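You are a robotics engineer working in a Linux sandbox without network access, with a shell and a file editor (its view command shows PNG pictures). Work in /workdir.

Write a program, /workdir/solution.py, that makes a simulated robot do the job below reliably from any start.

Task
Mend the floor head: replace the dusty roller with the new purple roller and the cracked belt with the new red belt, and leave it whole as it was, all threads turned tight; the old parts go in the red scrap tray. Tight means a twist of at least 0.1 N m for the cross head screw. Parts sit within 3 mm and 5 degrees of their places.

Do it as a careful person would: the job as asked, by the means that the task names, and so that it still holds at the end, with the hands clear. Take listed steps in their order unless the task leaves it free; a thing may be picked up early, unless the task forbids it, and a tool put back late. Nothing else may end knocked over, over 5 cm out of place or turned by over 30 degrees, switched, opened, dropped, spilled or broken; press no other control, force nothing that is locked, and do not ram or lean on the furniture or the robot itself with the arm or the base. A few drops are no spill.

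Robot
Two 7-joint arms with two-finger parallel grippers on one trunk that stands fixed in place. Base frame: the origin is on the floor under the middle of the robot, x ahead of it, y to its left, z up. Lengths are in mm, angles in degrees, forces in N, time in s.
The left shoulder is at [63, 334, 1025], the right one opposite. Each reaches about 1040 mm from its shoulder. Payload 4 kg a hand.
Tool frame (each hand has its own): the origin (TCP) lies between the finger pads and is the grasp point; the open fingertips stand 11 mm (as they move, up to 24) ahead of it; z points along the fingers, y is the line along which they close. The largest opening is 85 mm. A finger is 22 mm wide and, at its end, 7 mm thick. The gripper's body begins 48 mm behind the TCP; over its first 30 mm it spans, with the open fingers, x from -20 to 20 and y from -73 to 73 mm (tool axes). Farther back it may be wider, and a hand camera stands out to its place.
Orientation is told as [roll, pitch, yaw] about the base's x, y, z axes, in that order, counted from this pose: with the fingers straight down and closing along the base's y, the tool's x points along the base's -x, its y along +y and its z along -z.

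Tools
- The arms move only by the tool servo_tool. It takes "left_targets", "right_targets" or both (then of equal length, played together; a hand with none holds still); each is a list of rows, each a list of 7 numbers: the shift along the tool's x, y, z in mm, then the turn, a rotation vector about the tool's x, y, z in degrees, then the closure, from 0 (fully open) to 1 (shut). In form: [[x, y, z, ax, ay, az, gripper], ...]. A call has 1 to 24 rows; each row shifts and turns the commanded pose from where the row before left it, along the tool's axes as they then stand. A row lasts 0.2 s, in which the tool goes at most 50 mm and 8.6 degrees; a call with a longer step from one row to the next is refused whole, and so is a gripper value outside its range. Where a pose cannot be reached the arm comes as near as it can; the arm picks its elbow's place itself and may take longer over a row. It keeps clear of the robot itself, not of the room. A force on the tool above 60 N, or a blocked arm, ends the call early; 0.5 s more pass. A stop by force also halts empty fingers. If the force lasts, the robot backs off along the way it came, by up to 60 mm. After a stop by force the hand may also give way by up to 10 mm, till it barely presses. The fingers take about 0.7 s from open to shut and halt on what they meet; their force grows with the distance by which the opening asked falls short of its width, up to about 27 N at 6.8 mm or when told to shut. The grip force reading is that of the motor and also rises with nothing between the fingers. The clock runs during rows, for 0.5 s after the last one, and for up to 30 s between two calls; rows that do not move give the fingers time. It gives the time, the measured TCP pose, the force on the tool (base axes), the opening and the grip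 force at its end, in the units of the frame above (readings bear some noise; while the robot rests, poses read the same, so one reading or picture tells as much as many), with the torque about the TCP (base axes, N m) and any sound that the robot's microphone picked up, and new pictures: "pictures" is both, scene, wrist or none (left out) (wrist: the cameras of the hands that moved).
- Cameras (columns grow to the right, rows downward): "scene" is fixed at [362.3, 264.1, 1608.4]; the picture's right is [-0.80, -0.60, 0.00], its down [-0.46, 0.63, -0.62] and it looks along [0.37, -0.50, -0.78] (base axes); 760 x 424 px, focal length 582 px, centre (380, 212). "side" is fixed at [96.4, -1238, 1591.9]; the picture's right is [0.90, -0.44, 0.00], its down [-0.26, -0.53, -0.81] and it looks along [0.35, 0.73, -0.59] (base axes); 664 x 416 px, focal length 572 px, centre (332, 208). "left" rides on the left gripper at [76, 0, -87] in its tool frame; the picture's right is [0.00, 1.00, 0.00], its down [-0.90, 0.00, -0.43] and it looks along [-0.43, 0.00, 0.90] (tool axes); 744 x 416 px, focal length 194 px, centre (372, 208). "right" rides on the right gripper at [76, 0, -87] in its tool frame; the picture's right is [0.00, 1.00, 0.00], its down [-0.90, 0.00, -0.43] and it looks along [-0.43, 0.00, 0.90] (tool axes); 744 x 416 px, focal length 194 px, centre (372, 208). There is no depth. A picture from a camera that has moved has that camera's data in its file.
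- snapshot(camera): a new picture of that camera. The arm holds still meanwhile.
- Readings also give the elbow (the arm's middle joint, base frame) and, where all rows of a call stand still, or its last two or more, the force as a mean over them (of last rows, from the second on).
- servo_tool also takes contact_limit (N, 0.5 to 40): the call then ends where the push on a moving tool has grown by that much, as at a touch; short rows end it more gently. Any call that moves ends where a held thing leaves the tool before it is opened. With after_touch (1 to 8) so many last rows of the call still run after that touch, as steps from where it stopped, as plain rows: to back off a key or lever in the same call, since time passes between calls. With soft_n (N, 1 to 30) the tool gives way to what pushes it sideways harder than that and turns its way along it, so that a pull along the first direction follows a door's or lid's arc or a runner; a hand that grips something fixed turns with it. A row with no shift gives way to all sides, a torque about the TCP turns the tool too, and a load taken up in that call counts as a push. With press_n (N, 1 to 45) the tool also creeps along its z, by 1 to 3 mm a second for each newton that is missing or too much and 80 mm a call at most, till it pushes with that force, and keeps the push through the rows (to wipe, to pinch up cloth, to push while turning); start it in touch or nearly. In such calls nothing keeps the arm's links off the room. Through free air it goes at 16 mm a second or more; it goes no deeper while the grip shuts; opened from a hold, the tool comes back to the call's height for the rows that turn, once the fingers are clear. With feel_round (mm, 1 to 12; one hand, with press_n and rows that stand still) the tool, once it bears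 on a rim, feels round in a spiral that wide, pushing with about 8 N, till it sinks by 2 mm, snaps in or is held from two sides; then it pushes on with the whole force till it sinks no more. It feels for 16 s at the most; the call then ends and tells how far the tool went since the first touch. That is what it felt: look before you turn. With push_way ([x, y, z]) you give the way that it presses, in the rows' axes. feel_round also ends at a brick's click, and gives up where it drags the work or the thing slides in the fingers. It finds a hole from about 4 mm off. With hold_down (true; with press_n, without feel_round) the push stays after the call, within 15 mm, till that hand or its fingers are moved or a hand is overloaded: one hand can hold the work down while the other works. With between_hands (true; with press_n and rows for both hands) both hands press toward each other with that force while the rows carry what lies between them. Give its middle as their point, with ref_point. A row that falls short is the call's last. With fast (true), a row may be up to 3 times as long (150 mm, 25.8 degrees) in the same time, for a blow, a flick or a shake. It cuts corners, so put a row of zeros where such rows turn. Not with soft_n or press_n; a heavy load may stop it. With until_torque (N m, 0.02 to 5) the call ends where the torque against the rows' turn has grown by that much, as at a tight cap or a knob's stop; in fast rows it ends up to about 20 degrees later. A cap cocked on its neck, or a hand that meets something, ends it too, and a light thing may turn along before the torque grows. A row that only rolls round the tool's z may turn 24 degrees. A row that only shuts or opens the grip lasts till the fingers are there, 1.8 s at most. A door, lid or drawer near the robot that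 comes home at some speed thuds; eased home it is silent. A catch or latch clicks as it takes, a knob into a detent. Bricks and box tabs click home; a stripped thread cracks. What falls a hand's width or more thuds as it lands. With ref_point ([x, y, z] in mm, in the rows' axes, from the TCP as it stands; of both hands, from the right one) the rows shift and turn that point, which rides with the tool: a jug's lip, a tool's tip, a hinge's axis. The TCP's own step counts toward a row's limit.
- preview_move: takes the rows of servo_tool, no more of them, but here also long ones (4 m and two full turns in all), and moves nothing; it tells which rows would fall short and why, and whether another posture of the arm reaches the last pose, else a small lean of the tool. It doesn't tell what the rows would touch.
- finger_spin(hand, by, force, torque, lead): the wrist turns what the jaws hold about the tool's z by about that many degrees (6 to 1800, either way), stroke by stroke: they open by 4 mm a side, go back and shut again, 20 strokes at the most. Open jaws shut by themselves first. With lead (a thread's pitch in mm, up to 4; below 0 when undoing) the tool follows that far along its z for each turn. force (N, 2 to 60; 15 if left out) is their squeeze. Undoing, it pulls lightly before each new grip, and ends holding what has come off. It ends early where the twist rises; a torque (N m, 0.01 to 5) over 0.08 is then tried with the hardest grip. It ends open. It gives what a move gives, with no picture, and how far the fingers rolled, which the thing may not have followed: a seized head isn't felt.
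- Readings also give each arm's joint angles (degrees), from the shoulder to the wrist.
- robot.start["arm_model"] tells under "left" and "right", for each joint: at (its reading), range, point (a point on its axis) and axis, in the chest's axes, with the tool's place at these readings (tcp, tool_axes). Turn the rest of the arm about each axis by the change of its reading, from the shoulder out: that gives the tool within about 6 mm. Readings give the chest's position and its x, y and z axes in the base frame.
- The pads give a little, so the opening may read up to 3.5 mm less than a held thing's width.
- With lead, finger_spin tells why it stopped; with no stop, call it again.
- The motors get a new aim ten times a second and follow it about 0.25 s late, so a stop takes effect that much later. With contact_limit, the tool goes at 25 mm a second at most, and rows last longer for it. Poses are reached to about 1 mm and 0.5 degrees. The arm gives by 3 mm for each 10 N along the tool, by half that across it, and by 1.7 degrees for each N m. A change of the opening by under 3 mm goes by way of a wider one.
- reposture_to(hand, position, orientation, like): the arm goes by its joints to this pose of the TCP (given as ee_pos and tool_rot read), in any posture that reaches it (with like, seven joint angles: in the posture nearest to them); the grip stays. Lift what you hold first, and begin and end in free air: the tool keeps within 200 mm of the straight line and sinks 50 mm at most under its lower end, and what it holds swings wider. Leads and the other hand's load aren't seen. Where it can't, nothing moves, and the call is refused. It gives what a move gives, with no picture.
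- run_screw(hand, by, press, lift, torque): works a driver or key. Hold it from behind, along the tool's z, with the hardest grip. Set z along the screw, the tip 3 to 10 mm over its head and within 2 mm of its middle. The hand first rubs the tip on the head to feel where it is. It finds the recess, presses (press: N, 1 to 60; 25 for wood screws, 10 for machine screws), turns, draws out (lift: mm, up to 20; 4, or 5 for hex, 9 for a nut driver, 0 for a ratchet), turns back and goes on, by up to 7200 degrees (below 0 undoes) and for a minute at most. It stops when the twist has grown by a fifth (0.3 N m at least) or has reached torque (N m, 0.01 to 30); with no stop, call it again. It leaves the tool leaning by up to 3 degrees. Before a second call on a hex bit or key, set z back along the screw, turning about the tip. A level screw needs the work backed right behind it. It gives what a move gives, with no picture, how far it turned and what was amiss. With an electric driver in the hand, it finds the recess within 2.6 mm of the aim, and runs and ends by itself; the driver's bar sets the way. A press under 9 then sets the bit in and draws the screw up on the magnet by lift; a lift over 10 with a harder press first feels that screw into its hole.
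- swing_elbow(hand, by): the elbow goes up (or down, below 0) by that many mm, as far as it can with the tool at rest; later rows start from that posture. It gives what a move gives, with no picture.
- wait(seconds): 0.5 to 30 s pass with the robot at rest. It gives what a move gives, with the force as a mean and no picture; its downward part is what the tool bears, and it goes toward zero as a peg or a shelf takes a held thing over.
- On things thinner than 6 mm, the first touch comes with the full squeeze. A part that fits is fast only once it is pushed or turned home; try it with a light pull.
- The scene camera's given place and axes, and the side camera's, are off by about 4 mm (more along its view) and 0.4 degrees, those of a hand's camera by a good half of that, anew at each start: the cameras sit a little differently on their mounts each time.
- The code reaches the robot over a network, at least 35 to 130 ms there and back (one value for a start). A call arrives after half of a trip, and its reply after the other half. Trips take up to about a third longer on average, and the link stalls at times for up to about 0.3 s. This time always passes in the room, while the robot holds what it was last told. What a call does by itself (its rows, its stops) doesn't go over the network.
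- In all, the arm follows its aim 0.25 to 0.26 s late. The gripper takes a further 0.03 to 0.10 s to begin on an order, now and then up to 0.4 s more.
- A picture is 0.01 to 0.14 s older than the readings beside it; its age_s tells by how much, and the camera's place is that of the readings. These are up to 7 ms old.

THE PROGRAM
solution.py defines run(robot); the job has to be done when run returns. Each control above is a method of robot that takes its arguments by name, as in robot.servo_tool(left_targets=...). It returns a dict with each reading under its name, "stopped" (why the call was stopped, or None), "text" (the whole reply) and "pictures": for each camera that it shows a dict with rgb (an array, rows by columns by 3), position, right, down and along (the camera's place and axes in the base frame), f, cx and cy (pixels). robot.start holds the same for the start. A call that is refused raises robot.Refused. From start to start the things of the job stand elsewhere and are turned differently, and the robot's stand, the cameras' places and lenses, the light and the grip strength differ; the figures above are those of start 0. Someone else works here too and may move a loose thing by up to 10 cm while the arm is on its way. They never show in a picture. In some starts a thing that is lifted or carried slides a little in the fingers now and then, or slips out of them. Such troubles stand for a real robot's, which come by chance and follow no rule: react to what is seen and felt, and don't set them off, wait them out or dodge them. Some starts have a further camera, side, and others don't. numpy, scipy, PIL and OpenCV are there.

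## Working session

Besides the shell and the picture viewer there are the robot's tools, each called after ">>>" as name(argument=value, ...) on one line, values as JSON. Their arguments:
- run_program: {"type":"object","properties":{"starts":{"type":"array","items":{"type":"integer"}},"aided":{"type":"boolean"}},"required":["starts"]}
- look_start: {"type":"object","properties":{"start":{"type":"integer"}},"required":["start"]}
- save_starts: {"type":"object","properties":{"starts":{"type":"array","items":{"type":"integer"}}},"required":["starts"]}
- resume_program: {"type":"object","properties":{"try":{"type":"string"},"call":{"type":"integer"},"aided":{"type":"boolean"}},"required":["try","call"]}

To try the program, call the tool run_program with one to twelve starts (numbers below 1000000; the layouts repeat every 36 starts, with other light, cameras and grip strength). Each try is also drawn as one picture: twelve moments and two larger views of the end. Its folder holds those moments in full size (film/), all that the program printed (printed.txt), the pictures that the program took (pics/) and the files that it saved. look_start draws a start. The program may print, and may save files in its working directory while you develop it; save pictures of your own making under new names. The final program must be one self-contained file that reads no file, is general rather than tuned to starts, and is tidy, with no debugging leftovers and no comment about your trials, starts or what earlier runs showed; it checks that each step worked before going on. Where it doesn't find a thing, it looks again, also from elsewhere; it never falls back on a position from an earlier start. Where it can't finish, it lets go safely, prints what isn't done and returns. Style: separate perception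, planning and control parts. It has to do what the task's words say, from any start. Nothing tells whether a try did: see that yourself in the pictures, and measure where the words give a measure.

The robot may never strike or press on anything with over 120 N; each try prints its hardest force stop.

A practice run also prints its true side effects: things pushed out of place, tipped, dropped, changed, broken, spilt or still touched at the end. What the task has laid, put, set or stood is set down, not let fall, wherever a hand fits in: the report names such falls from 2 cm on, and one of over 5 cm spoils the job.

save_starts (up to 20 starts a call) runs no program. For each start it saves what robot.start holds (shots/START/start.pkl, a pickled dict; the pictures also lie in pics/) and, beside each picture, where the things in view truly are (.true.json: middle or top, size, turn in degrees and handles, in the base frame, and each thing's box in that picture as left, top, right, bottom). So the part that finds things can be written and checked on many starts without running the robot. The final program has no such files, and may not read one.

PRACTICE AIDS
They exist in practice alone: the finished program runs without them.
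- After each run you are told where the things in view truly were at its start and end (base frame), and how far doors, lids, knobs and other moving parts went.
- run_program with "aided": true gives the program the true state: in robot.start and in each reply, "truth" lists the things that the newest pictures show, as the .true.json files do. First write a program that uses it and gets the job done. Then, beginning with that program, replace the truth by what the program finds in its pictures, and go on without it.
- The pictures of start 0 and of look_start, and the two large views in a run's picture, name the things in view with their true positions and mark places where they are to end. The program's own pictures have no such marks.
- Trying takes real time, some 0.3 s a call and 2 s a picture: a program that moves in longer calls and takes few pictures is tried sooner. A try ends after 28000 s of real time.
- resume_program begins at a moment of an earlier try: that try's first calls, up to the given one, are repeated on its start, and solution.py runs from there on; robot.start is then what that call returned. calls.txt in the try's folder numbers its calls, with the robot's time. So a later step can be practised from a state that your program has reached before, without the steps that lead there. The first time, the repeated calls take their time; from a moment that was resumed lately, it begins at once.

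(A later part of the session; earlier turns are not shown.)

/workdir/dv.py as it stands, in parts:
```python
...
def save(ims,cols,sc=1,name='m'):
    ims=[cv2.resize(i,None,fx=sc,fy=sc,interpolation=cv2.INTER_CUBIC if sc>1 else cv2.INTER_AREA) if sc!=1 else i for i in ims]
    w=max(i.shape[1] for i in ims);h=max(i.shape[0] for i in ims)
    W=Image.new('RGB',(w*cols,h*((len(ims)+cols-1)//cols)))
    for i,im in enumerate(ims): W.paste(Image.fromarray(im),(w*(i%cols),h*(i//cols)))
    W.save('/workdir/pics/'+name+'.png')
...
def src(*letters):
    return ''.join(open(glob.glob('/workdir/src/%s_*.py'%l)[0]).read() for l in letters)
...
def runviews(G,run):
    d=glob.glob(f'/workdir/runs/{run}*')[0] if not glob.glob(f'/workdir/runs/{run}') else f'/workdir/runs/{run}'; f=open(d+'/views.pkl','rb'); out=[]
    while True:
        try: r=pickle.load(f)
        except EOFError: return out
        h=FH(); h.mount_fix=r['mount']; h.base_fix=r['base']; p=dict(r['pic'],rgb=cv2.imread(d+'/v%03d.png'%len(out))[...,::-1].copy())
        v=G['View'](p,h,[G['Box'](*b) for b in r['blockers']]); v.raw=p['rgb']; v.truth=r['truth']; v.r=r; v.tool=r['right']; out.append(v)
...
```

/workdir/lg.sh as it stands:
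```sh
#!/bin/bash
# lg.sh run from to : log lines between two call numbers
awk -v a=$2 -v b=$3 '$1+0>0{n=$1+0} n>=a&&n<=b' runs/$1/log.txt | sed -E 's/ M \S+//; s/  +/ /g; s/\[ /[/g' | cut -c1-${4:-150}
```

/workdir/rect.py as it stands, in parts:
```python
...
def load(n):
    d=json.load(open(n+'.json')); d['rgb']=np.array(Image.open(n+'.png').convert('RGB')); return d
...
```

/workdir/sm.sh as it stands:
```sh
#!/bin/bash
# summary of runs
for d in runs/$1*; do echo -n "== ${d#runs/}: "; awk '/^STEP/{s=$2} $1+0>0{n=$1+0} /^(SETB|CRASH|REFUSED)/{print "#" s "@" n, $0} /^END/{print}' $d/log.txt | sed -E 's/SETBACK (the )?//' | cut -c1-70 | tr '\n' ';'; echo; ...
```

>>> run_program(starts=[36,38,56,49,45,48,43,60,41,51], aided=true)

```text
start 36: the program ran to its end; ended at 844 s after 422 calls; force stops 0; side effects: none; picture: runs/047_start36/film.png
truly, at the start (base frame, mm): purple roller middle [513.0, -279.0, 738.0], turned 88.0 degrees; red belt middle [584.0, -435.0, 741.0], turned -90.0 degrees; yellow belt cover middle [685.0, -146.0, 767.0], turned -90.0 degrees; grey sole plate middle [685.0, -263.0, 786.0], turned -90.0 degrees; dusty roller middle [647.0, -253.0, 760.0], turned -90.0 degrees; scrap top [658.0, -570.0, 724.0], turned -90.0 degrees; yellow bristle strip middle [610.0, -725.0, 785.0], turned -90.0 degrees; red scrap tray middle [658.0, -570.0, 732.0], turned -90.0 degrees; green bristle strip middle [660.0, -725.0, 785.0], turned -90.0 degrees; green bristle strip middle [710.0, -725.0, 785.0], turned -90.0 degrees; electric cross screwdriver middle [829.0, -460.0, 879.0], turned -90.0 degrees; yellow bristle strip middle [760.0, -725.0, 785.0], turned -90.0 degrees; electric cross screwdriver shaft middle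 [828.0, -460.0, 775.0], turned to 0.0 degrees (shut 0.0, open 360.0)
truly, at the end (base frame, mm): purple roller middle [647.0, -254.0, 760.0], turned -90.0 degrees; red belt middle [676.0, -149.0, 760.0], turned -89.0 degrees; yellow belt cover middle [685.0, -146.0, 767.0], turned -90.0 degrees; grey sole plate middle [685.0, -263.0, 786.0], turned -90.0 degrees; cross head screw middle [693.0, -354.0, 781.0], turned -55.0 degrees; cross head screw middle [741.0, -205.0, 781.0], turned 165.0 degrees; cross head screw middle [741.0, -340.0, 781.0], turned -15.0 degrees; dusty roller middle [658.0, -584.0, 742.0], turned -180.0 degrees; cracked belt middle [657.0, -531.0, 737.0], turned -89.0 degrees; scrap top [658.0, -564.0, 724.0], turned -90.0 degrees; blue mailer right inner wall middle [560.0, 381.0, 721.0], turned to 0.0 degrees (shut 90.0, open 0.0); blue mailer right wall top middle [560.0, 415.0, 721.0], turned to 0.0 degrees (shut 90.0, open 0.0); address label middle [713.0, 250.0, 795.0], turned -90.0 degrees; blue mailer right front ear middle [477.0, 461.0, 721.0], turned to -0.0 degrees (shut 90.0, open 0.0); electric cross screwdriver middle [829.0, -462.0, 879.0], turned -90.0 degrees; red scrap tray middle [658.0, -564.0, 732.0], turned -90.0 degrees
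truly, parts that move: electric cross screwdriver shaft turns from 0 (shut) to 360 (open) degrees: 0 at the start, 0 to 11421.2 on the way, 4339.6 at the end; blue mailer right inner wall turns from 90 (shut) to 0 (open) degrees: 0 at the start, 0 to 0 on the way, 0 at the end; blue mailer right wall top turns from 90 (shut) to 0 (open) degrees: 0 at the start, 0 to 0 on the way, 0 at the end; blue mailer right front ear turns from 90 (shut) to 0 (open) degrees: -0 at the start, -0 to -0 on the way, -0 at the end; way bar (green end pushed in: it drives in; red: o slides from -5 (shut) to 5 (open) mm: -5 at the start, -5 to 5 on the way, 5 at the end; blue mailer right outer wall turns from 90 (shut) to 0 (open) degrees: -0 at the start, -0 to -0 on the way, -0 at the end; blue mailer right back ear turns from 90 (shut) to 0 (open) degrees: 0 at the start, 0 to 0 on the way, 0 at the end; blue mailer front wall turns from 90 (shut) to 0 (open) degrees: 0 at the start, 0 to 0 on the way, 0 at the end
ok 0

start 38: the program ran to its end; ended at 787 s after 396 calls; force stops 0; side effects: fh belt is still touched; picture: runs/047_start38/film.png
truly, at the start (base frame, mm): purple roller middle [694.0, -57.0, 738.0], turned 170.0 degrees; red belt middle [504.0, -199.0, 724.0], turned -110.0 degrees; yellow belt cover middle [685.0, -146.0, 767.0], turned -90.0 degrees; grey sole plate middle [685.0, -263.0, 786.0], turned -90.0 degrees; dusty roller middle [647.0, -253.0, 760.0], turned -90.0 degrees; scrap top [658.0, -570.0, 724.0], turned -90.0 degrees; electric cross screwdriver middle [829.0, -460.0, 879.0], turned -90.0 degrees; way bar (green end pushed in: it drives in; red: o middle [834.0, -460.0, 828.0], slid to -5.0 (shut -5.0, open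 5.0); address label middle [713.0, 250.0, 795.0], turned -90.0 degrees; red scrap tray middle [658.0, -570.0, 732.0], turned -90.0 degrees; electric cross screwdriver shaft middle [828.0, -460.0, 775.0], turned to 0.0 degrees (shut 0.0, open 360.0); yellow bristle strip middle [610.0, -725.0, 785.0], turned -90.0 degrees; label feeder middle [761.0, 250.0, 757.0], turned -90.0 degrees
truly, at the end (base frame, mm): purple roller middle [647.0, -253.0, 760.0], turned -90.0 degrees; red belt middle [691.0, -137.0, 871.0], turned -114.0 degrees; yellow belt cover middle [549.0, -77.0, 747.0], turned 0.0 degrees; grey sole plate middle [638.0, 82.0, 730.0], turned 0.0 degrees; cross head screw middle [563.0, 89.0, 726.0], turned 146.0 degrees; cross head screw middle [729.0, 91.0, 726.0], turned -77.0 degrees; cross head screw middle [587.0, 158.0, 722.0], turned -126.0 degrees; cross head screw middle [726.0, 169.0, 724.0], turned -59.0 degrees; dusty roller middle [657.0, -587.0, 742.0], turned 179.0 degrees; cracked belt middle [656.0, -535.0, 737.0], turned -91.0 degrees; scrap top [658.0, -568.0, 724.0], turned -90.0 degrees; leaflet middle [892.0, -118.0, 868.0], turned -89.0 degrees; electric cross screwdriver middle [829.0, -457.0, 879.0], turned -90.0 degrees; red scrap tray middle [658.0, -568.0, 732.0], turned -90.0 degrees; yellow bristle strip middle [610.0, -725.0, 785.0], turned -90.0 degrees; way bar (green end pushed in: it drives in; red: o middle [833.0, -459.0, 828.0], slid to -5.0 (shut -5.0, open 5.0)
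truly, parts that move: way bar (green end pushed in: it drives in; red: o slides from -5 (shut) to 5 (open) mm: -5 at the start, -5 to -5 on the way, -5 at the end; electric cross screwdriver shaft turns from 0 (shut) to 360 (open) degrees: 0 at the start, 0 to 11955.8 on the way, 11955.8 at the end; blue mailer right inner wall turns from 90 (shut) to 0 (open) degrees: 0 at the start, 0 to 0 on the way, 0 at the end; blue mailer right wall top turns from 90 (shut) to 0 (open) degrees: 0 at the start, 0 to 0 on the way, 0 at the end; blue mailer right front ear turns from 90 (shut) to 0 (open) degrees: -0 at the start, -0 to -0 on the way, -0 at the end; blue mailer right outer wall turns from 90 (shut) to 0 (open) degrees: -0 at the start, -0 to -0 on the way, -0 at the end; blue mailer right back ear turns from 90 (shut) to 0 (open) degrees: 0 at the start, 0 to 0 on the way, 0 at the end
FAILED ['8:left arm fell short of a pose', '8:left arm fell short of a pose']

start 56: the program ran to its end; ended at 312 s after 164 calls; force stops 0; side effects: fh cover is still touched; picture: runs/047_start56/film.png
truly, at the start (base frame, mm): purple roller middle [604.0, -30.0, 738.0], turned -28.0 degrees; red belt middle [539.0, -486.0, 724.0], turned 148.0 degrees; yellow belt cover middle [685.0, -146.0, 767.0], turned -90.0 degrees; grey sole plate middle [685.0, -263.0, 786.0], turned -90.0 degrees; dusty roller middle [647.0, -253.0, 760.0], turned -90.0 degrees; scrap top [658.0, -570.0, 724.0], turned -90.0 degrees; electric cross screwdriver middle [829.0, -460.0, 879.0], turned -90.0 degrees; red scrap tray middle [658.0, -570.0, 732.0], turned -90.0 degrees; address label middle [713.0, 250.0, 795.0], turned -90.0 degrees; yellow bristle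 strip middle [610.0, -725.0, 785.0], turned -90.0 degrees; way bar (green end pushed in: it drives in; red: o middle [834.0, -460.0, 828.0], slid to -5.0 (shut -5.0, open 5.0); green bristle strip middle [660.0, -725.0, 785.0], turned -90.0 degrees; label feeder middle [761.0, 250.0, 757.0], turned -90.0 degrees; green bristle strip middle [710.0, -725.0, 785.0], turned -90.0 degrees
truly, at the end (base frame, mm): purple roller middle [632.0, -78.0, 739.0], turned 0.0 degrees; red belt middle [539.0, -486.0, 724.0], turned 148.0 degrees; yellow belt cover middle [685.0, -150.0, 822.0], turned -90.0 degrees; grey sole plate middle [655.0, 49.0, 730.0], turned 0.0 degrees; cross head screw middle [580.0, 58.0, 726.0], turned -78.0 degrees; cross head screw middle [746.0, 58.0, 726.0], turned 47.0 degrees; cross head screw middle [598.0, 107.0, 726.0], turned 146.0 degrees; cross head screw middle [732.0, 105.0, 726.0], turned 5.0 degrees; dusty roller middle [647.0, -253.0, 760.0], turned -90.0 degrees; cracked belt middle [676.0, -149.0, 760.0], turned -90.0 degrees; scrap top [658.0, -570.0, 724.0], turned -90.0 degrees; leaflet middle [907.0, -135.0, 868.0], turned -90.0 degrees; electric cross screwdriver middle [829.0, -459.0, 879.0], turned -90.0 degrees; way bar (green end pushed in: it drives in; red: o middle [834.0, -460.0, 828.0], slid to -5.0 (shut -5.0, open 5.0); electric cross screwdriver shaft middle [828.0, -460.0, 775.0], turned to 11712.2 degrees (shut 0.0, open 360.0); blue mailer right inner wall middle [560.0, 381.0, 721.0], turned to 0.0 degrees (shut 90.0, open 0.0)
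truly, parts that move: way bar (green end pushed in: it drives in; red: o slides from -5 (shut) to 5 (open) mm: -5 at the start, -5 to -5 on the way, -5 at the end; blue mailer right inner wall turns from 90 (shut) to 0 (open) degrees: 0 at the start, 0 to 0 on the way, 0 at the end; blue mailer right wall top turns from 90 (shut) to 0 (open) degrees: 0 at the start, 0 to 0 on the way, 0 at the end; blue mailer right front ear turns from 90 (shut) to 0 (open) degrees: -0 at the start, -0 to -0 on the way, -0 at the end; blue mailer right outer wall turns from 90 (shut) to 0 (open) degrees: -0 at the start, -0 to -0 on the way, -0 at the end; blue mailer right back ear turns from 90 (shut) to 0 (open) degrees: 0 at the start, 0 to 0 on the way, 0 at the end; electric cross screwdriver shaft turns from 0 (shut) to 360 (open) degrees: 0 at the start, 0 to 11712.2 on the way, 11712.2 at the end
FAILED ['4:e is no room for the belt cove', '4:e is no room for the belt cove']

start 49: the program ran to its end; ended at 515 s after 256 calls; force stops 0; side effects: fh belt is still touched; picture: runs/047_start49/film.png
truly, at the start (base frame, mm): purple roller middle [552.0, -298.0, 743.0], turned -90.0 degrees; red belt middle [753.0, -462.0, 733.0], turned 52.0 degrees; yellow belt cover middle [685.0, -196.0, 767.0], turned -90.0 degrees; grey sole plate middle [685.0, -313.0, 786.0], turned -90.0 degrees; cross head screw middle [693.0, -238.0, 781.0], turned -90.0 degrees; cross head screw middle [741.0, -255.0, 781.0], turned -90.0 degrees; dusty roller middle [647.0, -303.0, 760.0], turned -90.0 degrees; scrap top [658.0, -620.0, 724.0], turned -90.0 degrees; yellow bristle strip middle [610.0, -775.0, 785.0], turned -90.0 degrees; red scrap tray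 middle [658.0, -620.0, 732.0], turned -90.0 degrees; electric cross screwdriver middle [829.0, -510.0, 879.0], turned -90.0 degrees; green bristle strip middle [660.0, -775.0, 785.0], turned -90.0 degrees
truly, at the end (base frame, mm): purple roller middle [647.0, -303.0, 760.0], turned -90.0 degrees; red belt middle [636.0, -174.0, 871.0], turned 65.0 degrees; yellow belt cover middle [551.0, 10.0, 747.0], turned -165.0 degrees; grey sole plate middle [714.0, -30.0, 730.0], turned -90.0 degrees; cross head screw middle [721.0, 45.0, 726.0], turned 69.0 degrees; cross head screw middle [721.0, -121.0, 726.0], turned 70.0 degrees; cross head screw middle [769.0, 28.0, 726.0], turned 10.0 degrees; cross head screw middle [769.0, -107.0, 726.0], turned -59.0 degrees; dusty roller middle [657.0, -641.0, 742.0], turned 179.0 degrees; cracked belt middle [659.0, -588.0, 737.0], turned -91.0 degrees; scrap top [658.0, -619.0, 724.0], turned -91.0 degrees; leaflet middle [923.0, -143.0, 868.0], turned -93.0 degrees; electric cross screwdriver middle [831.0, -511.0, 879.0], turned -90.0 degrees; red scrap tray middle [658.0, -619.0, 732.0], turned -91.0 degrees; address label middle [713.0, 200.0, 795.0], turned -90.0 degrees; yellow bristle strip middle [610.0, -775.0, 785.0], turned -90.0 degrees
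truly, parts that move: blue mailer right front ear turns from 90 (shut) to 0 (open) degrees: -0 at the start, -0 to -0 on the way, -0 at the end; blue mailer right inner wall turns from 90 (shut) to 0 (open) degrees: 0 at the start, 0 to 0 on the way, 0 at the end; blue mailer right wall top turns from 90 (shut) to 0 (open) degrees: 0 at the start, 0 to 0 on the way, 0 at the end; blue mailer right outer wall turns from 90 (shut) to 0 (open) degrees: -0 at the start, -0 to -0 on the way, -0 at the end; blue mailer right back ear turns from 90 (shut) to 0 (open) degrees: 0 at the start, 0 to 0 on the way, 0 at the end; blue mailer front wall turns from 90 (shut) to 0 (open) degrees: 0 at the start, 0 to 0 on the way, 0 at the end; way bar (green end pushed in: it drives in; red: o slides from -5 (shut) to 5 (open) mm: -5 at the start, -5 to -5 on the way, -5 at the end; electric cross screwdriver shaft turns from 0 (shut) to 360 (open) degrees: 0 at the start, 0 to 10869.2 on the way, 10869.2 at the end
FAILED ['8:left arm fell short of a pose', '8:left arm fell short of a pose']

start 45: the program ran to its end; ended at 354 s after 182 calls; force stops 0; side effects: none; picture: runs/047_start45/film.png
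truly, at the start (base frame, mm): purple roller middle [552.0, -248.0, 743.0], turned -90.0 degrees; red belt middle [842.0, -364.0, 724.0], turned -87.0 degrees; yellow belt cover middle [685.0, -146.0, 767.0], turned -90.0 degrees; grey sole plate middle [685.0, -263.0, 786.0], turned -90.0 degrees; cross head screw middle [693.0, -188.0, 781.0], turned -90.0 degrees; cross head screw middle [693.0, -354.0, 781.0], turned -90.0 degrees; cross head screw middle [741.0, -205.0, 781.0], turned -90.0 degrees; cross head screw middle [741.0, -340.0, 781.0], turned -90.0 degrees; dusty roller middle [647.0, -253.0, 760.0], turned -90.0 degrees; scrap top [658.0, -570.0, 724.0], turned -90.0 degrees; electric cross screwdriver middle [829.0, -460.0, 879.0], turned -90.0 degrees; red scrap tray middle [658.0, -570.0, 732.0], turned -90.0 degrees; yellow bristle strip middle [610.0, -725.0, 785.0], turned -90.0 degrees; green bristle strip middle [660.0, -725.0, 785.0], turned -90.0 degrees
truly, at the end (base frame, mm): purple roller middle [552.0, -248.0, 743.0], turned -90.0 degrees; red belt middle [842.0, -364.0, 724.0], turned -87.0 degrees; yellow belt cover middle [562.0, 5.0, 745.0], turned 132.0 degrees; grey sole plate middle [695.0, 10.0, 730.0], turned -90.0 degrees; cross head screw middle [702.0, 84.0, 726.0], turned 164.0 degrees; cross head screw middle [702.0, -82.0, 726.0], turned 11.0 degrees; cross head screw middle [751.0, 67.0, 726.0], turned 19.0 degrees; cross head screw middle [751.0, -67.0, 726.0], turned -111.0 degrees; dusty roller middle [647.0, -253.0, 760.0], turned -90.0 degrees; cracked belt middle [676.0, -149.0, 760.0], turned -90.0 degrees; scrap top [658.0, -570.0, 724.0], turned -90.0 degrees; address label middle [713.0, 250.0, 795.0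], turned -90.0 degrees; label feeder middle [761.0, 250.0, 757.0], turned -90.0 degrees; blue mailer right inner wall middle [560.0, 381.0, 721.0], turned to 0.0 degrees (shut 90.0, open 0.0); blue mailer right front ear middle [477.0, 461.0, 721.0], turned to -0.0 degrees (shut 90.0, open 0.0); blue mailer right outer wall middle [560.0, 450.0, 721.0], turned to -0.0 degrees (shut 90.0, open 0.0)
truly, parts that move: blue mailer right inner wall turns from 90 (shut) to 0 (open) degrees: 0 at the start, 0 to 0 on the way, 0 at the end; blue mailer right wall top turns from 90 (shut) to 0 (open) degrees: 0 at the start, 0 to 0 on the way, 0 at the end; blue mailer right front ear turns from 90 (shut) to 0 (open) degrees: -0 at the start, -0 to -0 on the way, -0 at the end; blue mailer right outer wall turns from 90 (shut) to 0 (open) degrees: -0 at the start, -0 to -0 on the way, -0 at the end; way bar (green end pushed in: it drives in; red: o slides from -5 (shut) to 5 (open) mm: -5 at the start, -5 to -5 on the way, -5 at the end; electric cross screwdriver shaft turns from 0 (shut) to 360 (open) degrees: 0 at the start, 0 to 11793.7 on the way, 11793.7 at the end
FAILED ['4:belt cover is no longer where ', '4:belt cover is no longer where ']

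start 48: the program ran to its end; ended at 262 s after 139 calls; force stops 0; side effects: fh sole is still touched; picture: runs/047_start48/film.png
truly, at the start (base frame, mm): purple roller middle [552.0, -248.0, 743.0], turned -90.0 degrees; red belt middle [629.0, -394.0, 724.0], turned -94.0 degrees; yellow belt cover middle [685.0, -146.0, 767.0], turned -90.0 degrees; grey sole plate middle [685.0, -263.0, 786.0], turned -90.0 degrees; dusty roller middle [647.0, -253.0, 760.0], turned -90.0 degrees; scrap top [658.0, -570.0, 724.0], turned -90.0 degrees; electric cross screwdriver middle [829.0, -460.0, 879.0], turned -90.0 degrees; red scrap tray middle [658.0, -570.0, 732.0], turned -90.0 degrees; way bar (green end pushed in: it drives in; red: o middle [834.0, -460.0, 828.0], slid to -5.0 (shut -5.0, open 5.0); yellow bristle strip middle [610.0, -725.0, 785.0], turned -90.0 degrees; green bristle strip middle [660.0, -725.0, 785.0], turned -90.0 degrees
truly, at the end (base frame, mm): purple roller middle [552.0, -248.0, 743.0], turned -90.0 degrees; red belt middle [629.0, -394.0, 724.0], turned -94.0 degrees; yellow belt cover middle [682.0, -64.0, 741.0], turned -84.0 degrees; grey sole plate middle [694.0, 21.0, 801.0], turned -90.0 degrees; cross head screw middle [701.0, 97.0, 796.0], turned -162.0 degrees; cross head screw middle [702.0, -69.0, 798.0], turned -32.0 degrees; cross head screw middle [749.0, 80.0, 798.0], turned -146.0 degrees; cross head screw middle [749.0, -56.0, 800.0], turned -175.0 degrees; dusty roller middle [647.0, -253.0, 760.0], turned -90.0 degrees; cracked belt middle [676.0, -149.0, 760.0], turned -90.0 degrees; scrap top [658.0, -570.0, 724.0], turned -90.0 degrees; leaflet middle [919.0, -139.0, 868.0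], turned -90.0 degrees; address label middle [713.0, 250.0, 795.0], turned -90.0 degrees; label feeder middle [761.0, 250.0, 757.0], turned -90.0 degrees; blue mailer right inner wall middle [560.0, 381.0, 721.0], turned to 0.0 degrees (shut 90.0, open 0.0); blue mailer right wall top middle [560.0, 415.0, 721.0], turned to 0.0 degrees (shut 90.0, open 0.0)
truly, parts that move: way bar (green end pushed in: it drives in; red: o slides from -5 (shut) to 5 (open) mm: -5 at the start, -5 to -5 on the way, -5 at the end; blue mailer right inner wall turns from 90 (shut) to 0 (open) degrees: 0 at the start, 0 to 0 on the way, 0 at the end; blue mailer right wall top turns from 90 (shut) to 0 (open) degrees: 0 at the start, 0 to 0 on the way, 0 at the end; blue mailer right front ear turns from 90 (shut) to 0 (open) degrees: -0 at the start, -0 to -0 on the way, -0 at the end; blue mailer right outer wall turns from 90 (shut) to 0 (open) degrees: -0 at the start, -0 to -0 on the way, -0 at the end; blue mailer right back ear turns from 90 (shut) to 0 (open) degrees: 0 at the start, 0 to 0 on the way, 0 at the end; electric cross screwdriver shaft turns from 0 (shut) to 360 (open) degrees: 0 at the start, 0 to 11448.7 on the way, 11448.7 at the end; blue mailer front wall turns from 90 (shut) to 0 (open) degrees: 0 at the start, 0 to 0 on the way, 0 at the end
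FAILED ['3:e is no clear place under the ', '3:e is no clear place under the ']

start 43: the program ran to its end; ended at 442 s after 218 calls; force stops 0; side effects: fh roll worn is still touched; picture: runs/047_start43/film.png
truly, at the start (base frame, mm): purple roller middle [552.0, -248.0, 743.0], turned -90.0 degrees; red belt middle [500.0, -442.0, 724.0], turned 11.0 degrees; yellow belt cover middle [685.0, -146.0, 767.0], turned -90.0 degrees; grey sole plate middle [685.0, -263.0, 786.0], turned -90.0 degrees; cross head screw middle [693.0, -188.0, 781.0], turned -90.0 degrees; cross head screw middle [741.0, -205.0, 781.0], turned -90.0 degrees; dusty roller middle [647.0, -253.0, 760.0], turned -90.0 degrees; scrap top [658.0, -570.0, 724.0], turned -90.0 degrees; electric cross screwdriver middle [829.0, -460.0, 879.0], turned -90.0 degrees; red scrap tray middle [658.0, -570.0, 732.0], turned -90.0 degrees; way bar (green end pushed in: it drives in; red: o middle [834.0, -460.0, 828.0], slid to -5.0 (shut -5.0, open 5.0)
truly, at the end (base frame, mm): purple roller middle [552.0, -248.0, 743.0], turned -90.0 degrees; red belt middle [500.0, -442.0, 724.0], turned 11.0 degrees; yellow belt cover middle [536.0, 68.0, 747.0], turned 0.0 degrees; grey sole plate middle [692.0, 11.0, 730.0], turned -90.0 degrees; cross head screw middle [700.0, 85.0, 726.0], turned -173.0 degrees; cross head screw middle [700.0, -81.0, 726.0], turned 50.0 degrees; cross head screw middle [750.0, 70.0, 726.0], turned 136.0 degrees; cross head screw middle [748.0, -65.0, 726.0], turned 177.0 degrees; dusty roller middle [647.0, -253.0, 774.0], turned -90.0 degrees; cracked belt middle [659.0, -543.0, 737.0], turned -90.0 degrees; scrap top [659.0,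 -572.0, 724.0], turned -90.0 degrees; electric cross screwdriver middle [829.0, -461.0, 879.0], turned -90.0 degrees; way bar (green end pushed in: it drives in; red: o middle [834.0, -461.0, 828.0], slid to -5.0 (shut -5.0, open 5.0); leaflet middle [906.0, -162.0, 868.0], turned -89.0 degrees; electric cross screwdriver shaft middle [828.0, -461.0, 775.0], turned to 13147.8 degrees (shut 0.0, open 360.0); red scrap tray middle [659.0, -572.0, 732.0], turned -90.0 degrees
truly, parts that move: way bar (green end pushed in: it drives in; red: o slides from -5 (shut) to 5 (open) mm: -5 at the start, -5 to -5 on the way, -5 at the end; blue mailer right inner wall turns from 90 (shut) to 0 (open) degrees: 0 at the start, 0 to 0 on the way, 0 at the end; blue mailer right wall top turns from 90 (shut) to 0 (open) degrees: 0 at the start, 0 to 0 on the way, 0 at the end; blue mailer right front ear turns from 90 (shut) to 0 (open) degrees: -0 at the start, -0 to -0 on the way, -0 at the end; blue mailer right outer wall turns from 90 (shut) to 0 (open) degrees: -0 at the start, -0 to -0 on the way, -0 at the end; blue mailer right back ear turns from 90 (shut) to 0 (open) degrees: 0 at the start, 0 to 0 on the way, 0 at the end; electric cross screwdriver shaft turns from 0 (shut) to 360 (open) degrees: 0 at the start, 0 to 13147.8 on the way, 13147.8 at the end
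FAILED ['6:fingers missed the dusty rolle', '6:fingers missed the dusty rolle']

start 60: the program ran to its end; ended at 47 s after 30 calls; force stops 0; side effects: none; picture: runs/047_start60/film.png
truly, at the start (base frame, mm): purple roller middle [552.0, -248.0, 743.0], turned -90.0 degrees; red belt middle [754.0, -431.0, 733.0], turned -10.0 degrees; yellow belt cover middle [685.0, -146.0, 767.0], turned -90.0 degrees; grey sole plate middle [685.0, -263.0, 786.0], turned -90.0 degrees; dusty roller middle [647.0, -253.0, 760.0], turned -90.0 degrees; scrap top [658.0, -570.0, 724.0], turned -90.0 degrees; address label middle [713.0, 250.0, 795.0], turned -90.0 degrees; leaflet middle [902.0, -96.0, 868.0], turned -92.0 degrees
truly, at the end (base frame, mm): purple roller middle [552.0, -248.0, 743.0], turned -90.0 degrees; red belt middle [754.0, -431.0, 733.0], turned -10.0 degrees; yellow belt cover middle [685.0, -146.0, 767.0], turned -90.0 degrees; grey sole plate middle [685.0, -263.0, 786.0], turned -90.0 degrees; cross head screw middle [693.0, -188.0, 781.0], turned -90.0 degrees; cross head screw middle [693.0, -354.0, 781.0], turned -90.0 degrees; cross head screw middle [741.0, -205.0, 781.0], turned -90.0 degrees; cross head screw middle [741.0, -340.0, 781.0], turned -90.0 degrees; dusty roller middle [647.0, -253.0, 760.0], turned -90.0 degrees; scrap top [658.0, -570.0, 724.0], turned -90.0 degrees; leaflet middle [902.0, -96.0, 868.0], turned -92.0 degrees; blue mailer right inner wall middle [560.0, 381.0, 721.0], turned to 0.0 degrees (shut 90.0, open 0.0); blue mailer right wall top middle [560.0, 415.0, 721.0], turned to 0.0 degrees (shut 90.0, open 0.0); blue mailer right front ear middle [477.0, 461.0, 721.0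], turned to -0.0 degrees (shut 90.0, open 0.0); address label middle [713.0, 250.0, 795.0], turned -90.0 degrees; blue mailer right outer wall middle [560.0, 450.0, 721.0], turned to -0.0 degrees (shut 90.0, open 0.0)
truly, parts that move: blue mailer right inner wall turns from 90 (shut) to 0 (open) degrees: 0 at the start, 0 to 0 on the way, 0 at the end; blue mailer right wall top turns from 90 (shut) to 0 (open) degrees: 0 at the start, 0 to 0 on the way, 0 at the end; blue mailer right front ear turns from 90 (shut) to 0 (open) degrees: -0 at the start, -0 to -0 on the way, -0 at the end; blue mailer right outer wall turns from 90 (shut) to 0 (open) degrees: -0 at the start, -0 to -0 on the way, -0 at the end; blue mailer right back ear turns from 90 (shut) to 0 (open) degrees: 0 at the start, 0 to 0 on the way, 0 at the end; blue mailer front wall turns from 90 (shut) to 0 (open) degrees: 0 at the start, 0 to 0 on the way, 0 at the end; way bar (green end pushed in: it drives in; red: o slides from -5 (shut) to 5 (open) mm: -5 at the start, -5 to -5 on the way, -5 at the end; electric cross screwdriver shaft turns from 0 (shut) to 360 (open) degrees: 0 at the start, 0 to 0 on the way, 0 at the end
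FAILED ['0:right arm fell short of a pose', '0:right arm fell short of a pose']

start 41: the program ran to its end; ended at 273 s after 139 calls; force stops 0; side effects: fh sole is still touched; picture: runs/047_start41/film.png
truly, at the start (base frame, mm): purple roller middle [552.0, -298.0, 743.0], turned -90.0 degrees; red belt middle [584.0, -485.0, 741.0], turned -90.0 degrees; yellow belt cover middle [685.0, -196.0, 767.0], turned -90.0 degrees; grey sole plate middle [685.0, -313.0, 786.0], turned -90.0 degrees; cross head screw middle [693.0, -238.0, 781.0], turned -90.0 degrees; cross head screw middle [741.0, -255.0, 781.0], turned -90.0 degrees; dusty roller middle [647.0, -303.0, 760.0], turned -90.0 degrees; scrap top [658.0, -620.0, 724.0], turned -90.0 degrees; electric cross screwdriver middle [829.0, -510.0, 879.0], turned -90.0 degrees
truly, at the end (base frame, mm): purple roller middle [552.0, -298.0, 743.0], turned -90.0 degrees; red belt middle [584.0, -485.0, 741.0], turned -90.0 degrees; yellow belt cover middle [683.0, -140.0, 746.0], turned 87.0 degrees; grey sole plate middle [732.0, -30.0, 796.0], turned -90.0 degrees; cross head screw middle [740.0, 46.0, 788.0], turned -60.0 degrees; cross head screw middle [739.0, -120.0, 796.0], turned 3.0 degrees; cross head screw middle [789.0, 29.0, 790.0], turned -135.0 degrees; cross head screw middle [787.0, -106.0, 797.0], turned 36.0 degrees; dusty roller middle [647.0, -303.0, 760.0], turned -90.0 degrees; cracked belt middle [676.0, -199.0, 760.0], turned -89.0 degrees; scrap top [658.0, -620.0, 724.0], turned -90.0 degrees; leaflet middle [893.0, -215.0, 868.0], turned -85.0 degrees; address label middle [713.0, 200.0, 795.0], turned -90.0 degrees; label feeder middle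 [761.0, 200.0, 757.0], turned -90.0 degrees; blue mailer right inner wall middle [560.0, 331.0, 721.0], turned to 0.0 degrees (shut 90.0, open 0.0); blue mailer right front ear middle [476.0, 411.0, 721.0], turned to -0.0 degrees (shut 90.0, open 0.0)
truly, parts that move: blue mailer right inner wall turns from 90 (shut) to 0 (open) degrees: 0 at the start, 0 to 0 on the way, 0 at the end; blue mailer right front ear turns from 90 (shut) to 0 (open) degrees: -0 at the start, -0 to -0 on the way, -0 at the end; blue mailer right wall top turns from 90 (shut) to 0 (open) degrees: 0 at the start, 0 to 0 on the way, 0 at the end; blue mailer right outer wall turns from 90 (shut) to 0 (open) degrees: -0 at the start, -0 to -0 on the way, -0 at the end; blue mailer right back ear turns from 90 (shut) to 0 (open) degrees: 0 at the start, 0 to 0 on the way, 0 at the end; blue mailer front wall turns from 90 (shut) to 0 (open) degrees: 0 at the start, 0 to 0 on the way, 0 at the end; way bar (green end pushed in: it drives in; red: o slides from -5 (shut) to 5 (open) mm: -5 at the start, -5 to -5 on the way, -5 at the end; electric cross screwdriver shaft turns from 0 (shut) to 360 (open) degrees: 0 at the start, 0 to 11823 on the way, 11823 at the end
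FAILED ['3:e is no clear place under the ', '3:e is no clear place under the ']

start 51: the program ran to its end; ended at 526 s after 259 calls; force stops 0; side effects: fh belt is still touched; picture: runs/047_start51/film.png
truly, at the start (base frame, mm): purple roller middle [717.0, -46.0, 738.0], turned -3.0 degrees; red belt middle [582.0, -404.0, 724.0], turned -30.0 degrees; yellow belt cover middle [685.0, -146.0, 767.0], turned -90.0 degrees; grey sole plate middle [685.0, -263.0, 786.0], turned -90.0 degrees; cross head screw middle [693.0, -188.0, 781.0], turned -90.0 degrees; cross head screw middle [741.0, -205.0, 781.0], turned -90.0 degrees; dusty roller middle [647.0, -253.0, 760.0], turned -90.0 degrees; scrap top [658.0, -570.0, 724.0], turned -90.0 degrees; electric cross screwdriver middle [829.0, -460.0, 879.0], turned -90.0 degrees; red scrap tray middle [658.0, -570.0, 732.0], turned -90.0 degrees; yellow bristle strip middle [610.0, -725.0, 785.0], turned -90.0 degrees; way bar (green end pushed in: it drives in; red: o middle [834.0, -460.0, 828.0], slid to -5.0 (shut -5.0, open 5.0); green bristle strip middle [660.0, -725.0, 785.0], turned -90.0 degrees; address label middle [713.0, 250.0, 795.0], turned -90.0 degrees; green bristle strip middle [710.0, -725.0, 785.0], turned -90.0 degrees; electric cross screwdriver shaft middle [828.0, -460.0, 775.0], turned to 0.0 degrees (shut 0.0, open 360.0)
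truly, at the end (base frame, mm): purple roller middle [647.0, -253.0, 760.0], turned -90.0 degrees; red belt middle [690.0, -139.0, 870.0], turned -114.0 degrees; yellow belt cover middle [528.0, -89.0, 747.0], turned 0.0 degrees; grey sole plate middle [636.0, 71.0, 730.0], turned 0.0 degrees; cross head screw middle [561.0, 79.0, 727.0], turned -90.0 degrees; cross head screw middle [727.0, 78.0, 726.0], turned 72.0 degrees; cross head screw middle [579.0, 128.0, 726.0], turned 80.0 degrees; cross head screw middle [707.0, 158.0, 721.0], turned -36.0 degrees; dusty roller middle [660.0, -592.0, 742.0], turned 180.0 degrees; cracked belt middle [659.0, -539.0, 737.0], turned -90.0 degrees; scrap top [658.0, -570.0, 724.0], turned -90.0 degrees; leaflet middle [915.0, -148.0, 868.0], turned -89.0 degrees; electric cross screwdriver middle [829.0, -461.0, 879.0], turned -90.0 degrees; red scrap tray middle [658.0, -570.0, 732.0], turned -90.0 degrees; yellow bristle strip middle [610.0, -725.0, 785.0], turned -90.0 degrees; way bar (green end pushed in: it drives in; red: o middle [834.0, -461.0, 828.0], slid to -5.0 (shut -5.0, open 5.0)
truly, parts that move: way bar (green end pushed in: it drives in; red: o slides from -5 (shut) to 5 (open) mm: -5 at the start, -5 to -5 on the way, -5 at the end; electric cross screwdriver shaft turns from 0 (shut) to 360 (open) degrees: 0 at the start, 0 to 11623.3 on the way, 11623.3 at the end; blue mailer right inner wall turns from 90 (shut) to 0 (open) degrees: 0 at the start, 0 to 0 on the way, 0 at the end; blue mailer right wall top turns from 90 (shut) to 0 (open) degrees: 0 at the start, 0 to 0 on the way, 0 at the end; blue mailer right front ear turns from 90 (shut) to 0 (open) degrees: -0 at the start, -0 to -0 on the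 way, -0 at the end; blue mailer right outer wall turns from 90 (shut) to 0 (open) degrees: -0 at the start, -0 to -0 on the way, -0 at the end; blue mailer right back ear turns from 90 (shut) to 0 (open) degrees: 0 at the start, 0 to 0 on the way, 0 at the end; blue mailer front wall turns from 90 (shut) to 0 (open) degrees: 0 at the start, 0 to 0 on the way, 0 at the end
FAILED ['8:left arm fell short of a pose', '8:left arm fell short of a pose']
```

```bash
cd /workdir; ./sm.sh 047
```

```text
== 047_start36: END real 1512;
== 047_start38: #7@242 new roller's ends missed their slots;#7@281 new roller's ends missed their slots;#8@387 left arm fell short of a pose;#8@390 left arm fell short of a pose;#8@393 left arm fell short of a pose;#8@396 left arm fell short of a pose;
== 047_start41: #3@119 there is no clear place under the sole plate;#3@126 there is no clear place under the sole plate;#3@132 there is no clear place under the sole plate;#3@139 there is no clear place under the sole plate;
== 047_start43: #6@184 dusty roller slipped out of the fingers;#6@194 fingers missed the dusty roller;#6@206 fingers missed the dusty roller;#6@218 fingers missed the dusty roller;
== 047_start45: #4@137 belt cover slipped out of the fingers;#4@152 belt cover is no longer where it was;#4@167 belt cover is no longer where it was;#4@182 belt cover is no longer where it was;
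== 047_start48: #3@119 there is no clear place under the sole plate;#3@126 there is no clear place under the sole plate;#3@132 there is no clear place under the sole plate;#3@139 there is no clear place under the sole plate;
== 047_start49: #8@247 left arm fell short of a pose;#8@250 left arm fell short of a pose;#8@253 left arm fell short of a pose;#8@256 left arm fell short of a pose;
== 047_start51: #8@250 left arm fell short of a pose;#8@253 left arm fell short of a pose;#8@256 left arm fell short of a pose;#8@259 left arm fell short of a pose;
== 047_start56: #4@156 there is no room for the belt cover;#4@159 there is no room for the belt cover;#4@161 there is no room for the belt cover;#4@164 there is no room for the belt cover;
== 047_start60: #0@6 right arm fell short of a pose;#0@8 right arm fell short of a pose;#0@14 right arm fell short of a pose;#0@16 right arm fell short of a pose;#0@22 right arm fell short of a pose;#0@24 right arm fell short of a pose;#0@30 right arm fell short of a pose;
```

```bash
cd /workdir; echo 48; ./lg.sh 047_start48 113 119 150; echo 45; ./lg.sh 047_start45 132 152 150 | grep -v VIEW; echo 60; ./lg.sh 047_start60 1 8 230; echo 49; ./lg.sh 047_start49 243 247 260;  echo 43; ./lg.sh 047_start43 176 194 150
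```

```text
48
113 r 2 715.3,-272.5,808.6 0,0,90 F 0.3,-0.2,-0.3 w 15.9 
114 r 10 c 715.1,-272.9,838.7 0,0,90 F 0.6,-0.1,-1 w 15.9 
115 VIEW 26 right
GAUGE sole plate [684.6 -265.8 816.7] [0.5 0. -0. ] d [-0. -0.5 0.8] [0.5 0. -0. ] 1.00 114 | T [685, -264, 816] -90.0 0
117 r 19 720,1.5,795.5 -3,0.9,90.4 F 0.3,0,3.4 w 15.9 
118 r 19 c 720.5,1.3,793.6 -2.9,0.6,90.4 F -0.6,-0.8,0.6 w 15.9 row 3: touch
119 r 3 721.9,2,823.1 -3.5,0.3,90.4 F 0.3,0.1,-1.6 w 15.9 
SETBACK there is no clear place under the sole plate
45
132 r 7 c 685.2,-145.4,809 -1.5,0.1,-179.9 F -0.7,0.1,-0.5 w 28.0 
133 r 2 685.1,-144.6,809.2 -1.6,0.1,-179.9 F 0.7,2.2,0.2 w 12.0 
134 r 16 c 685.2,-146.1,862.9 -1.5,0.1,-179.9 F -0.3,-0.7,0.2 w 12.0 
GAUGE belt cover [685.3 -147.5 822.3] [1.5 -1.6 0.1] d [-0.4 -0. 0.6] [-0. -1.5 -0. ] 0.86 105 | T [685, -148, 821] -90.0 1
137 r 18 568.7,14,834.2 0.2,-0.5,-110.5 F -0.3,1.1,0.1 w 0.0 row 14: the held thing left the tool; the commanded pose is now the measured one
SETBACK the belt cover slipped out of the fingers
138 r 0 s 569.9,12.3,834.1 0.3,-0.6,-110.8 F -0.2,0.3,0.6 w 0.0 
139 r 1 569.9,12.3,834.2 0.3,-0.6,-110.8 F -0.6,1.1,-0.5 w 8.0 
140 r 13 c 570,12.6,883.7 0.3,-0.6,-110.8 F 0.4,0.1,0.6 w 8.0 
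141 l 3 450,301.3,1051.2 0,0.1,90.1 F -0.3,-0.7,-0.2 w 85.2 
142 r 24 594.6,113.4,866.3 -2.8,-1,64 F 0.1,0.1,-0.6 w 8.0 
143 r 4 595.4,121.8,864.7 -2.5,-2.1,48.8 F -0.1,-0.6,-0.2 w 8.0 
144 r 1 595.5,121.8,864.9 -2.5,-2.1,48.8 F -0.8,0.3,0.1 w 85.1 
146 r 5 595.5,12.1,865.4 -2.5,-2.1,48.8 F 0,0.5,-0.5 w 85.1 
SPOT belt cover [563.8 2.4 753. ] [0. -0. 42.1] | T [562, 5, 745] 132.0 115
149 r 1 595.5,12.3,865.3 -2.5,-2.1,48.8 F 0.2,-0.2,0.2 w 28.3 
150 r 24 563.6,2.8,868.3 0.3,-0.1,-138.1 F 0.2,-0.1,0.7 w 28.8 
151 r 1 563.5,2.9,868.1 0.3,-0.1,-138.2 F -0.7,0.6,-0.4 w 28.8 
SETBACK the belt cover is no longer where it was
60
1 l 14 450.2,300.5,1050.5 -0.2,0.1,90.1 F -1.3,-0.3,0.3 w 85.6 
2 r 9 640.1,-500.6,1010.8 -0.6,-5.8,5 F -0.5,0,0 w 85.3 
3 VIEW 0 right
4 r 8 639.2,-280.1,1009.5 -1,-5.9,9.9 F -0.6,-0.4,0.4 w 85.3 
5 VIEW 1 right
6 r 8 621,-92.4,1009.2 -1.8,-5.6,19.1 F 0.8,-0.1,-0.1 w 85.3 right hand out of reach, approached as far as the arm can: row 6 (row 6: joint 1 at its end (1 is at the shoulder); short by 22.0 mm and 1.0 degrees)
SETBACK the right arm fell short of a pose
7 r 0 s 621.7,-92.4,1009.6 -1.7,-5.7,19.1 F 0.1,-0.1,0.2 w 85.3 
8 r 12 c 619.5,-94.2,1024.2 -1.4,-6.1,18.7 F 0.9,0.6,0.3 w 85.3 right hand out of reach, approached as far as the arm can: row 4 (row 4: joint 1 at its end (1 is at the shoulder); short by 6.0 mm and 0.0 degrees)
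SETBACK the right arm fell short of a pose
49
243 r 1 595.2,-207.2,889.2 0.2,45.3,-89.9 F 0,0,-0.4 w 21.0 
244 r 9 594.8,-299.3,981.5 0.2,45.3,-89.9 F 0.1,0,-0.7 w 21.0 
245 r 24 532.7,-416.2,1026.2 -5.1,-15.2,108.3 F 0.6,-0.4,0.3 w 21.0 
246 r 15 499.1,-479.6,1048.8 0.1,-0.3,19.9 F -0.9,0.6,-0.1 w 21.0 
247 l 24 656.4,-167.8,922 17.9,9.3,155.1 F 0.3,-0.1,-0.1 w 9.3 left hand out of reach, approached as far as the arm can: row 20 (row 20: joint 4 at its end (1 is at the shoulder); short by 6.0 mm and 4.0 degrees)
SETBACK the left arm fell short of a pose
43
176 l 2 646.5,-142,772.2 0,34.9,89.9 F 2.3,0.1,0.5 w 30.8 
177 l 20 c 646,-146.8,823.2 0.1,34.7,89.9 F 0.6,1.8,0.7 w 30.8 
178 r 4 646.6,-274.1,859.8 0,-14.2,90.3 F -0.6,0.5,-0.2 w 49.9 
179 r 18 c 645.2,-260.6,802.7 -0.1,-14.1,90.3 F 1.4,-0.6,3 w 49.9 
180 r 2 646.1,-261.1,804.4 -0.1,-13.9,90.2 F 0.8,-0.9,5.7 w 37.0 
181 l 1 645.9,-147.3,823.4 0,34.8,89.9 F 0.1,0.2,-0.3 w 44.8 
182 l 7 646.2,-106.9,881.4 0,34.8,89.9 F 0,1.1,0.3 w 44.8 
183 l 15 451.8,297.4,1049.8 0.1,-0.2,90.1 F 0,0.8,-0.5 w 44.8 
184 r 15 c 644.7,-261.1,827.9 0.1,-14.1,90.3 F -0.2,-0.2,0 w 0.0 row 9: the held thing left the tool; the commanded pose is now the measured one
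SETBACK the dusty roller slipped out of the fingers
185 r 0 s 644.7,-260.9,828.8 0.1,-14.1,90.3 F 0.3,0,-0.1 w 0.0 
186 r 1 644.8,-260.9,828.9 0.1,-14.1,90.3 F -0.3,0,0 w 8.1 
187 r 12 c 644.8,-273,877.4 0.1,-14.1,90.3 F 0.3,-0.5,-0.2 w 8.1 
188 l 3 451.8,297.5,1049.8 0.1,-0.2,90.1 F 0,-1.1,-0.7 w 44.8 
189 r 4 645.7,-317.2,878.2 0.1,-14.1,89.9 F 0.1,0.4,-0.1 w 8.1 
190 r 1 645.8,-317.2,878.4 0.1,-14.1,89.9 F -0.7,0.8,0.6 w 49.5 
191 l 1 451.8,297.5,1049.8 0.1,-0.2,90.1 F -0.4,-0.3,-0.8 w 42.2 
192 l 15 648.4,-107.5,819.4 0.3,34.6,90.2 F 0.5,1,-0.6 w 42.2 
193 l 17 c 648,-142.8,771.3 0.3,34.5,90.1 F 0,1,-0.2 w 42.2 
194 l 2 648.9,-140.8,770.4 0.1,34.9,90.3 F 0,3.1,0.2 w 0.3 
SETBACK the fingers missed the dusty roller
```

```bash
cd /workdir; cat > x.py <<'E'
from dv import *
G={}; exec(src(*'abcd'),G)
V=runviews(G,'047_start45')
f=sorted(glob.glob('runs/047_start43/film/*')); print(f[-4:])
im=cv2.imread(f[-1])[...,::-1]; print(im.shape)
save([V[-2].raw[:300,150:600],V[-1].raw[:300,150:600],cv2.resize(cv2.imread('runs/047_start43/film.png')[700:900,230:530,::-1],None,fx=1.5,fy=1.5),cv2.imread('runs/047_start60/film.png')[620:920,0:450,::-1]],2)
import pickle
for s in range(40):
    d=pickle.load(open(f'shots/{s}/start.pkl','rb')); print(s,np.int32(d['right_joint angles']),np.int32(d['right_elbow']),np.int32(d['left_joint angles']),np.int32(d['left_elbow']),np.int32(d['chest position'])) if s in (0,1,2,3,5,9,13,20,24,26,28) else 0
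print([j['range'] for j in d['arm_model']['right']['joints']] if 'joints' in d['arm_model']['right'] else d['arm_model']['right'])
E
python x.py; head -c 700 runs/047_start60/calls.txt
```

```text
['runs/047_start43/film/08_252s.png', 'runs/047_start43/film/09_318s.png', 'runs/047_start43/film/10_377s.png', 'runs/047_start43/film/11_442s.png']
(400, 640, 3)
0 [  12   21   51   78  -16   88 -142] [ 214 -305 1414] [ 34  23 -21  70   8  87 125] [ 196  241 1414] [   0    0 1024]
1 [  24   19   51   91  -15   76 -150] [ 196 -274 1417] [ 41  20  -4  87   1  72 133] [ 173  233 1418] [   0    0 1024]
2 [  27   35   71   79  -33   88 -138] [ 282 -222 1367] [ 35  17  -9  86   2  76 135] [ 161  261 1425] [   0    0 1024]
3 [  24   19   51   91  -15   76 -150] [ 196 -279 1420] [ 39  17  -5  84   1  78 135] [ 159  256 1424] [   0    0 1024]
5 [  -8   18   31   83   -9   80 -139] [ 198 -356 1420] [ 42  20  -4  82   1  77 132] [ 172  232 1415] [   0    0 1024]
9 [   2   34   42   72  -22   81 -142] [ 303 -326 1369] [ 21  24 -20  69   8  88 139] [ 221  274 1413] [   0    0 1025]
13 [  -7   12   28   85   -6   84 -143] [ 150 -347 1435] [ 36  26 -18  81   8  73 124] [ 214  220 1405] [   0    0 1024]
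20 [  36   34   76   89  -33   82 -137] [ 260 -194 1369] [ 10  34 -30  68  16  81 141] [ 294  292 1372] [   0    0 1024]
24 [  25   18   55   94  -15   75 -147] [ 188 -276 1423] [ 41  17   0  90   0  72 137] [ 156  252 1427] [   0    0 1024]
26 [  26   18   56   88  -15   81 -149] [ 185 -276 1422] [ 36  16  -7  88   2  74 136] [ 162  263 1426] [   0    0 1024]
28 [  24   21   53   93  -17   74 -148] [ 208 -274 1414] [ 42  24  -7  85   3  70 129] [ 190  217 1409] [   0    0 1025]
{'at': [17.9, 17.81, 54.6, 84.66, -14.49, 84.94, -143.33], 'range': [[-175.0, 175.0], [-126.0, 126.0], [-175.0, 175.0], [2.0, 145.0], [-175.0, 175.0], [-117.0, 117.0], [-175.0, 175.0]], 'point': [[60.0, -330.0, -128.4], [61.7, -335.1, 0.0], [124.8, -321.4, 200.3], [189.6, -296.6, 399.0], [359.8, -415.5, 379.1], [444.5, -478.4, 369.8], [444.7, -478.3, 202.4]], 'axis': [[0.0, 0.0, 1.0], [-0.3074, 0.9516, 0.0], [-0.291, -0.094, -0.9521], [0.5604, 0.7898, -0.2493], [-0.7991, 0.5947, 0.0878], [0.5971, 0.8022, 0.0], [-0.0003, 0.0002, 1.0]], 'slides': [False, False, False, False, False, False, False], 'tcp': [444.7, -478.3, 60.3], 'tool_axes': [[-1.0, -0.0002, -0.0003], [-0.0002, 1.0, -0.0002], [0.0003, -0.0002, -1.0]]}
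1 3.4 s servo_tool
2 5.8 s servo_tool
3 6.0 s snapshot
4 8.3 s servo_tool
5 8.4 s snapshot
6 10.5 s servo_tool
7 12.1 s wait
8 13.5 s servo_tool
9 14.8 s servo_tool
10 18.0 s servo_tool
11 18.1 s snapshot
12 20.4 s servo_tool
13 20.5 s snapshot
14 22.6 s servo_tool
15 24.2 s wait
16 25.5 s servo_tool
17 26.7 s servo_tool
18 29.9 s servo_tool
19 30.1 s snapshot
20 32.4 s servo_tool
21 32.5 s snapshot
22 34.6 s servo_tool
23 36.2 s wait
24 37.6 s servo_tool
25 38.8 s servo_tool
26 42.2 s servo_tool
27 42.4 s snapshot
28 44.7 s servo_tool
29 44.8 s snapshot
30 46.8 s servo_tool
```

View /workdir/pics/m.png

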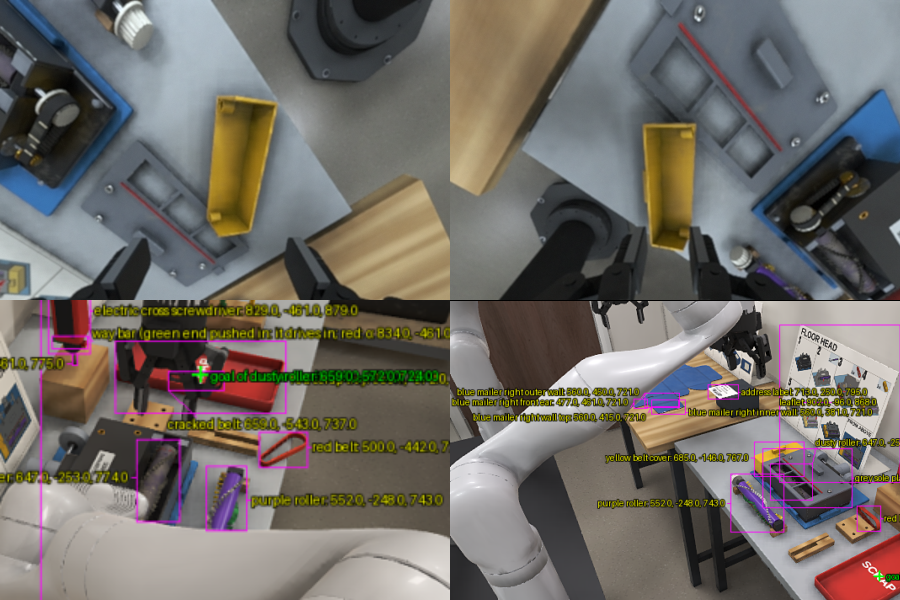

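>>> save_starts(starts=[60,96,132,61,62,63,64,65,66,67,68,69])

```text
shots/60: start.pkl, pics/000_scene.true.json, pics/000_right.true.json, pics/000_left.true.json, pics/000_side.true.json
shots/96: start.pkl, pics/000_scene.true.json, pics/000_right.true.json, pics/000_left.true.json, pics/000_side.true.json
shots/132: start.pkl, pics/000_scene.true.json, pics/000_right.true.json, pics/000_left.true.json, pics/000_side.true.json
shots/61: start.pkl, pics/000_scene.true.json, pics/000_right.true.json, pics/000_left.true.json, pics/000_side.true.json
shots/62: start.pkl, pics/000_scene.true.json, pics/000_right.true.json, pics/000_left.true.json, pics/000_side.true.json
shots/63: start.pkl, pics/000_scene.true.json, pics/000_right.true.json, pics/000_left.true.json, pics/000_side.true.json
shots/64: start.pkl, pics/000_scene.true.json, pics/000_right.true.json, pics/000_left.true.json, pics/000_side.true.json
shots/65: start.pkl, pics/000_scene.true.json, pics/000_right.true.json, pics/000_left.true.json, pics/000_side.true.json
shots/66: start.pkl, pics/000_scene.true.json, pics/000_right.true.json, pics/000_left.true.json, pics/000_side.true.json
shots/67: start.pkl, pics/000_scene.true.json, pics/000_right.true.json, pics/000_left.true.json, pics/000_side.true.json
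shots/68: start.pkl, pics/000_scene.true.json, pics/000_right.true.json, pics/000_left.true.json, pics/000_side.true.json
shots/69: start.pkl, pics/000_scene.true.json, pics/000_right.true.json, pics/000_left.true.json, pics/000_side.true.json
```

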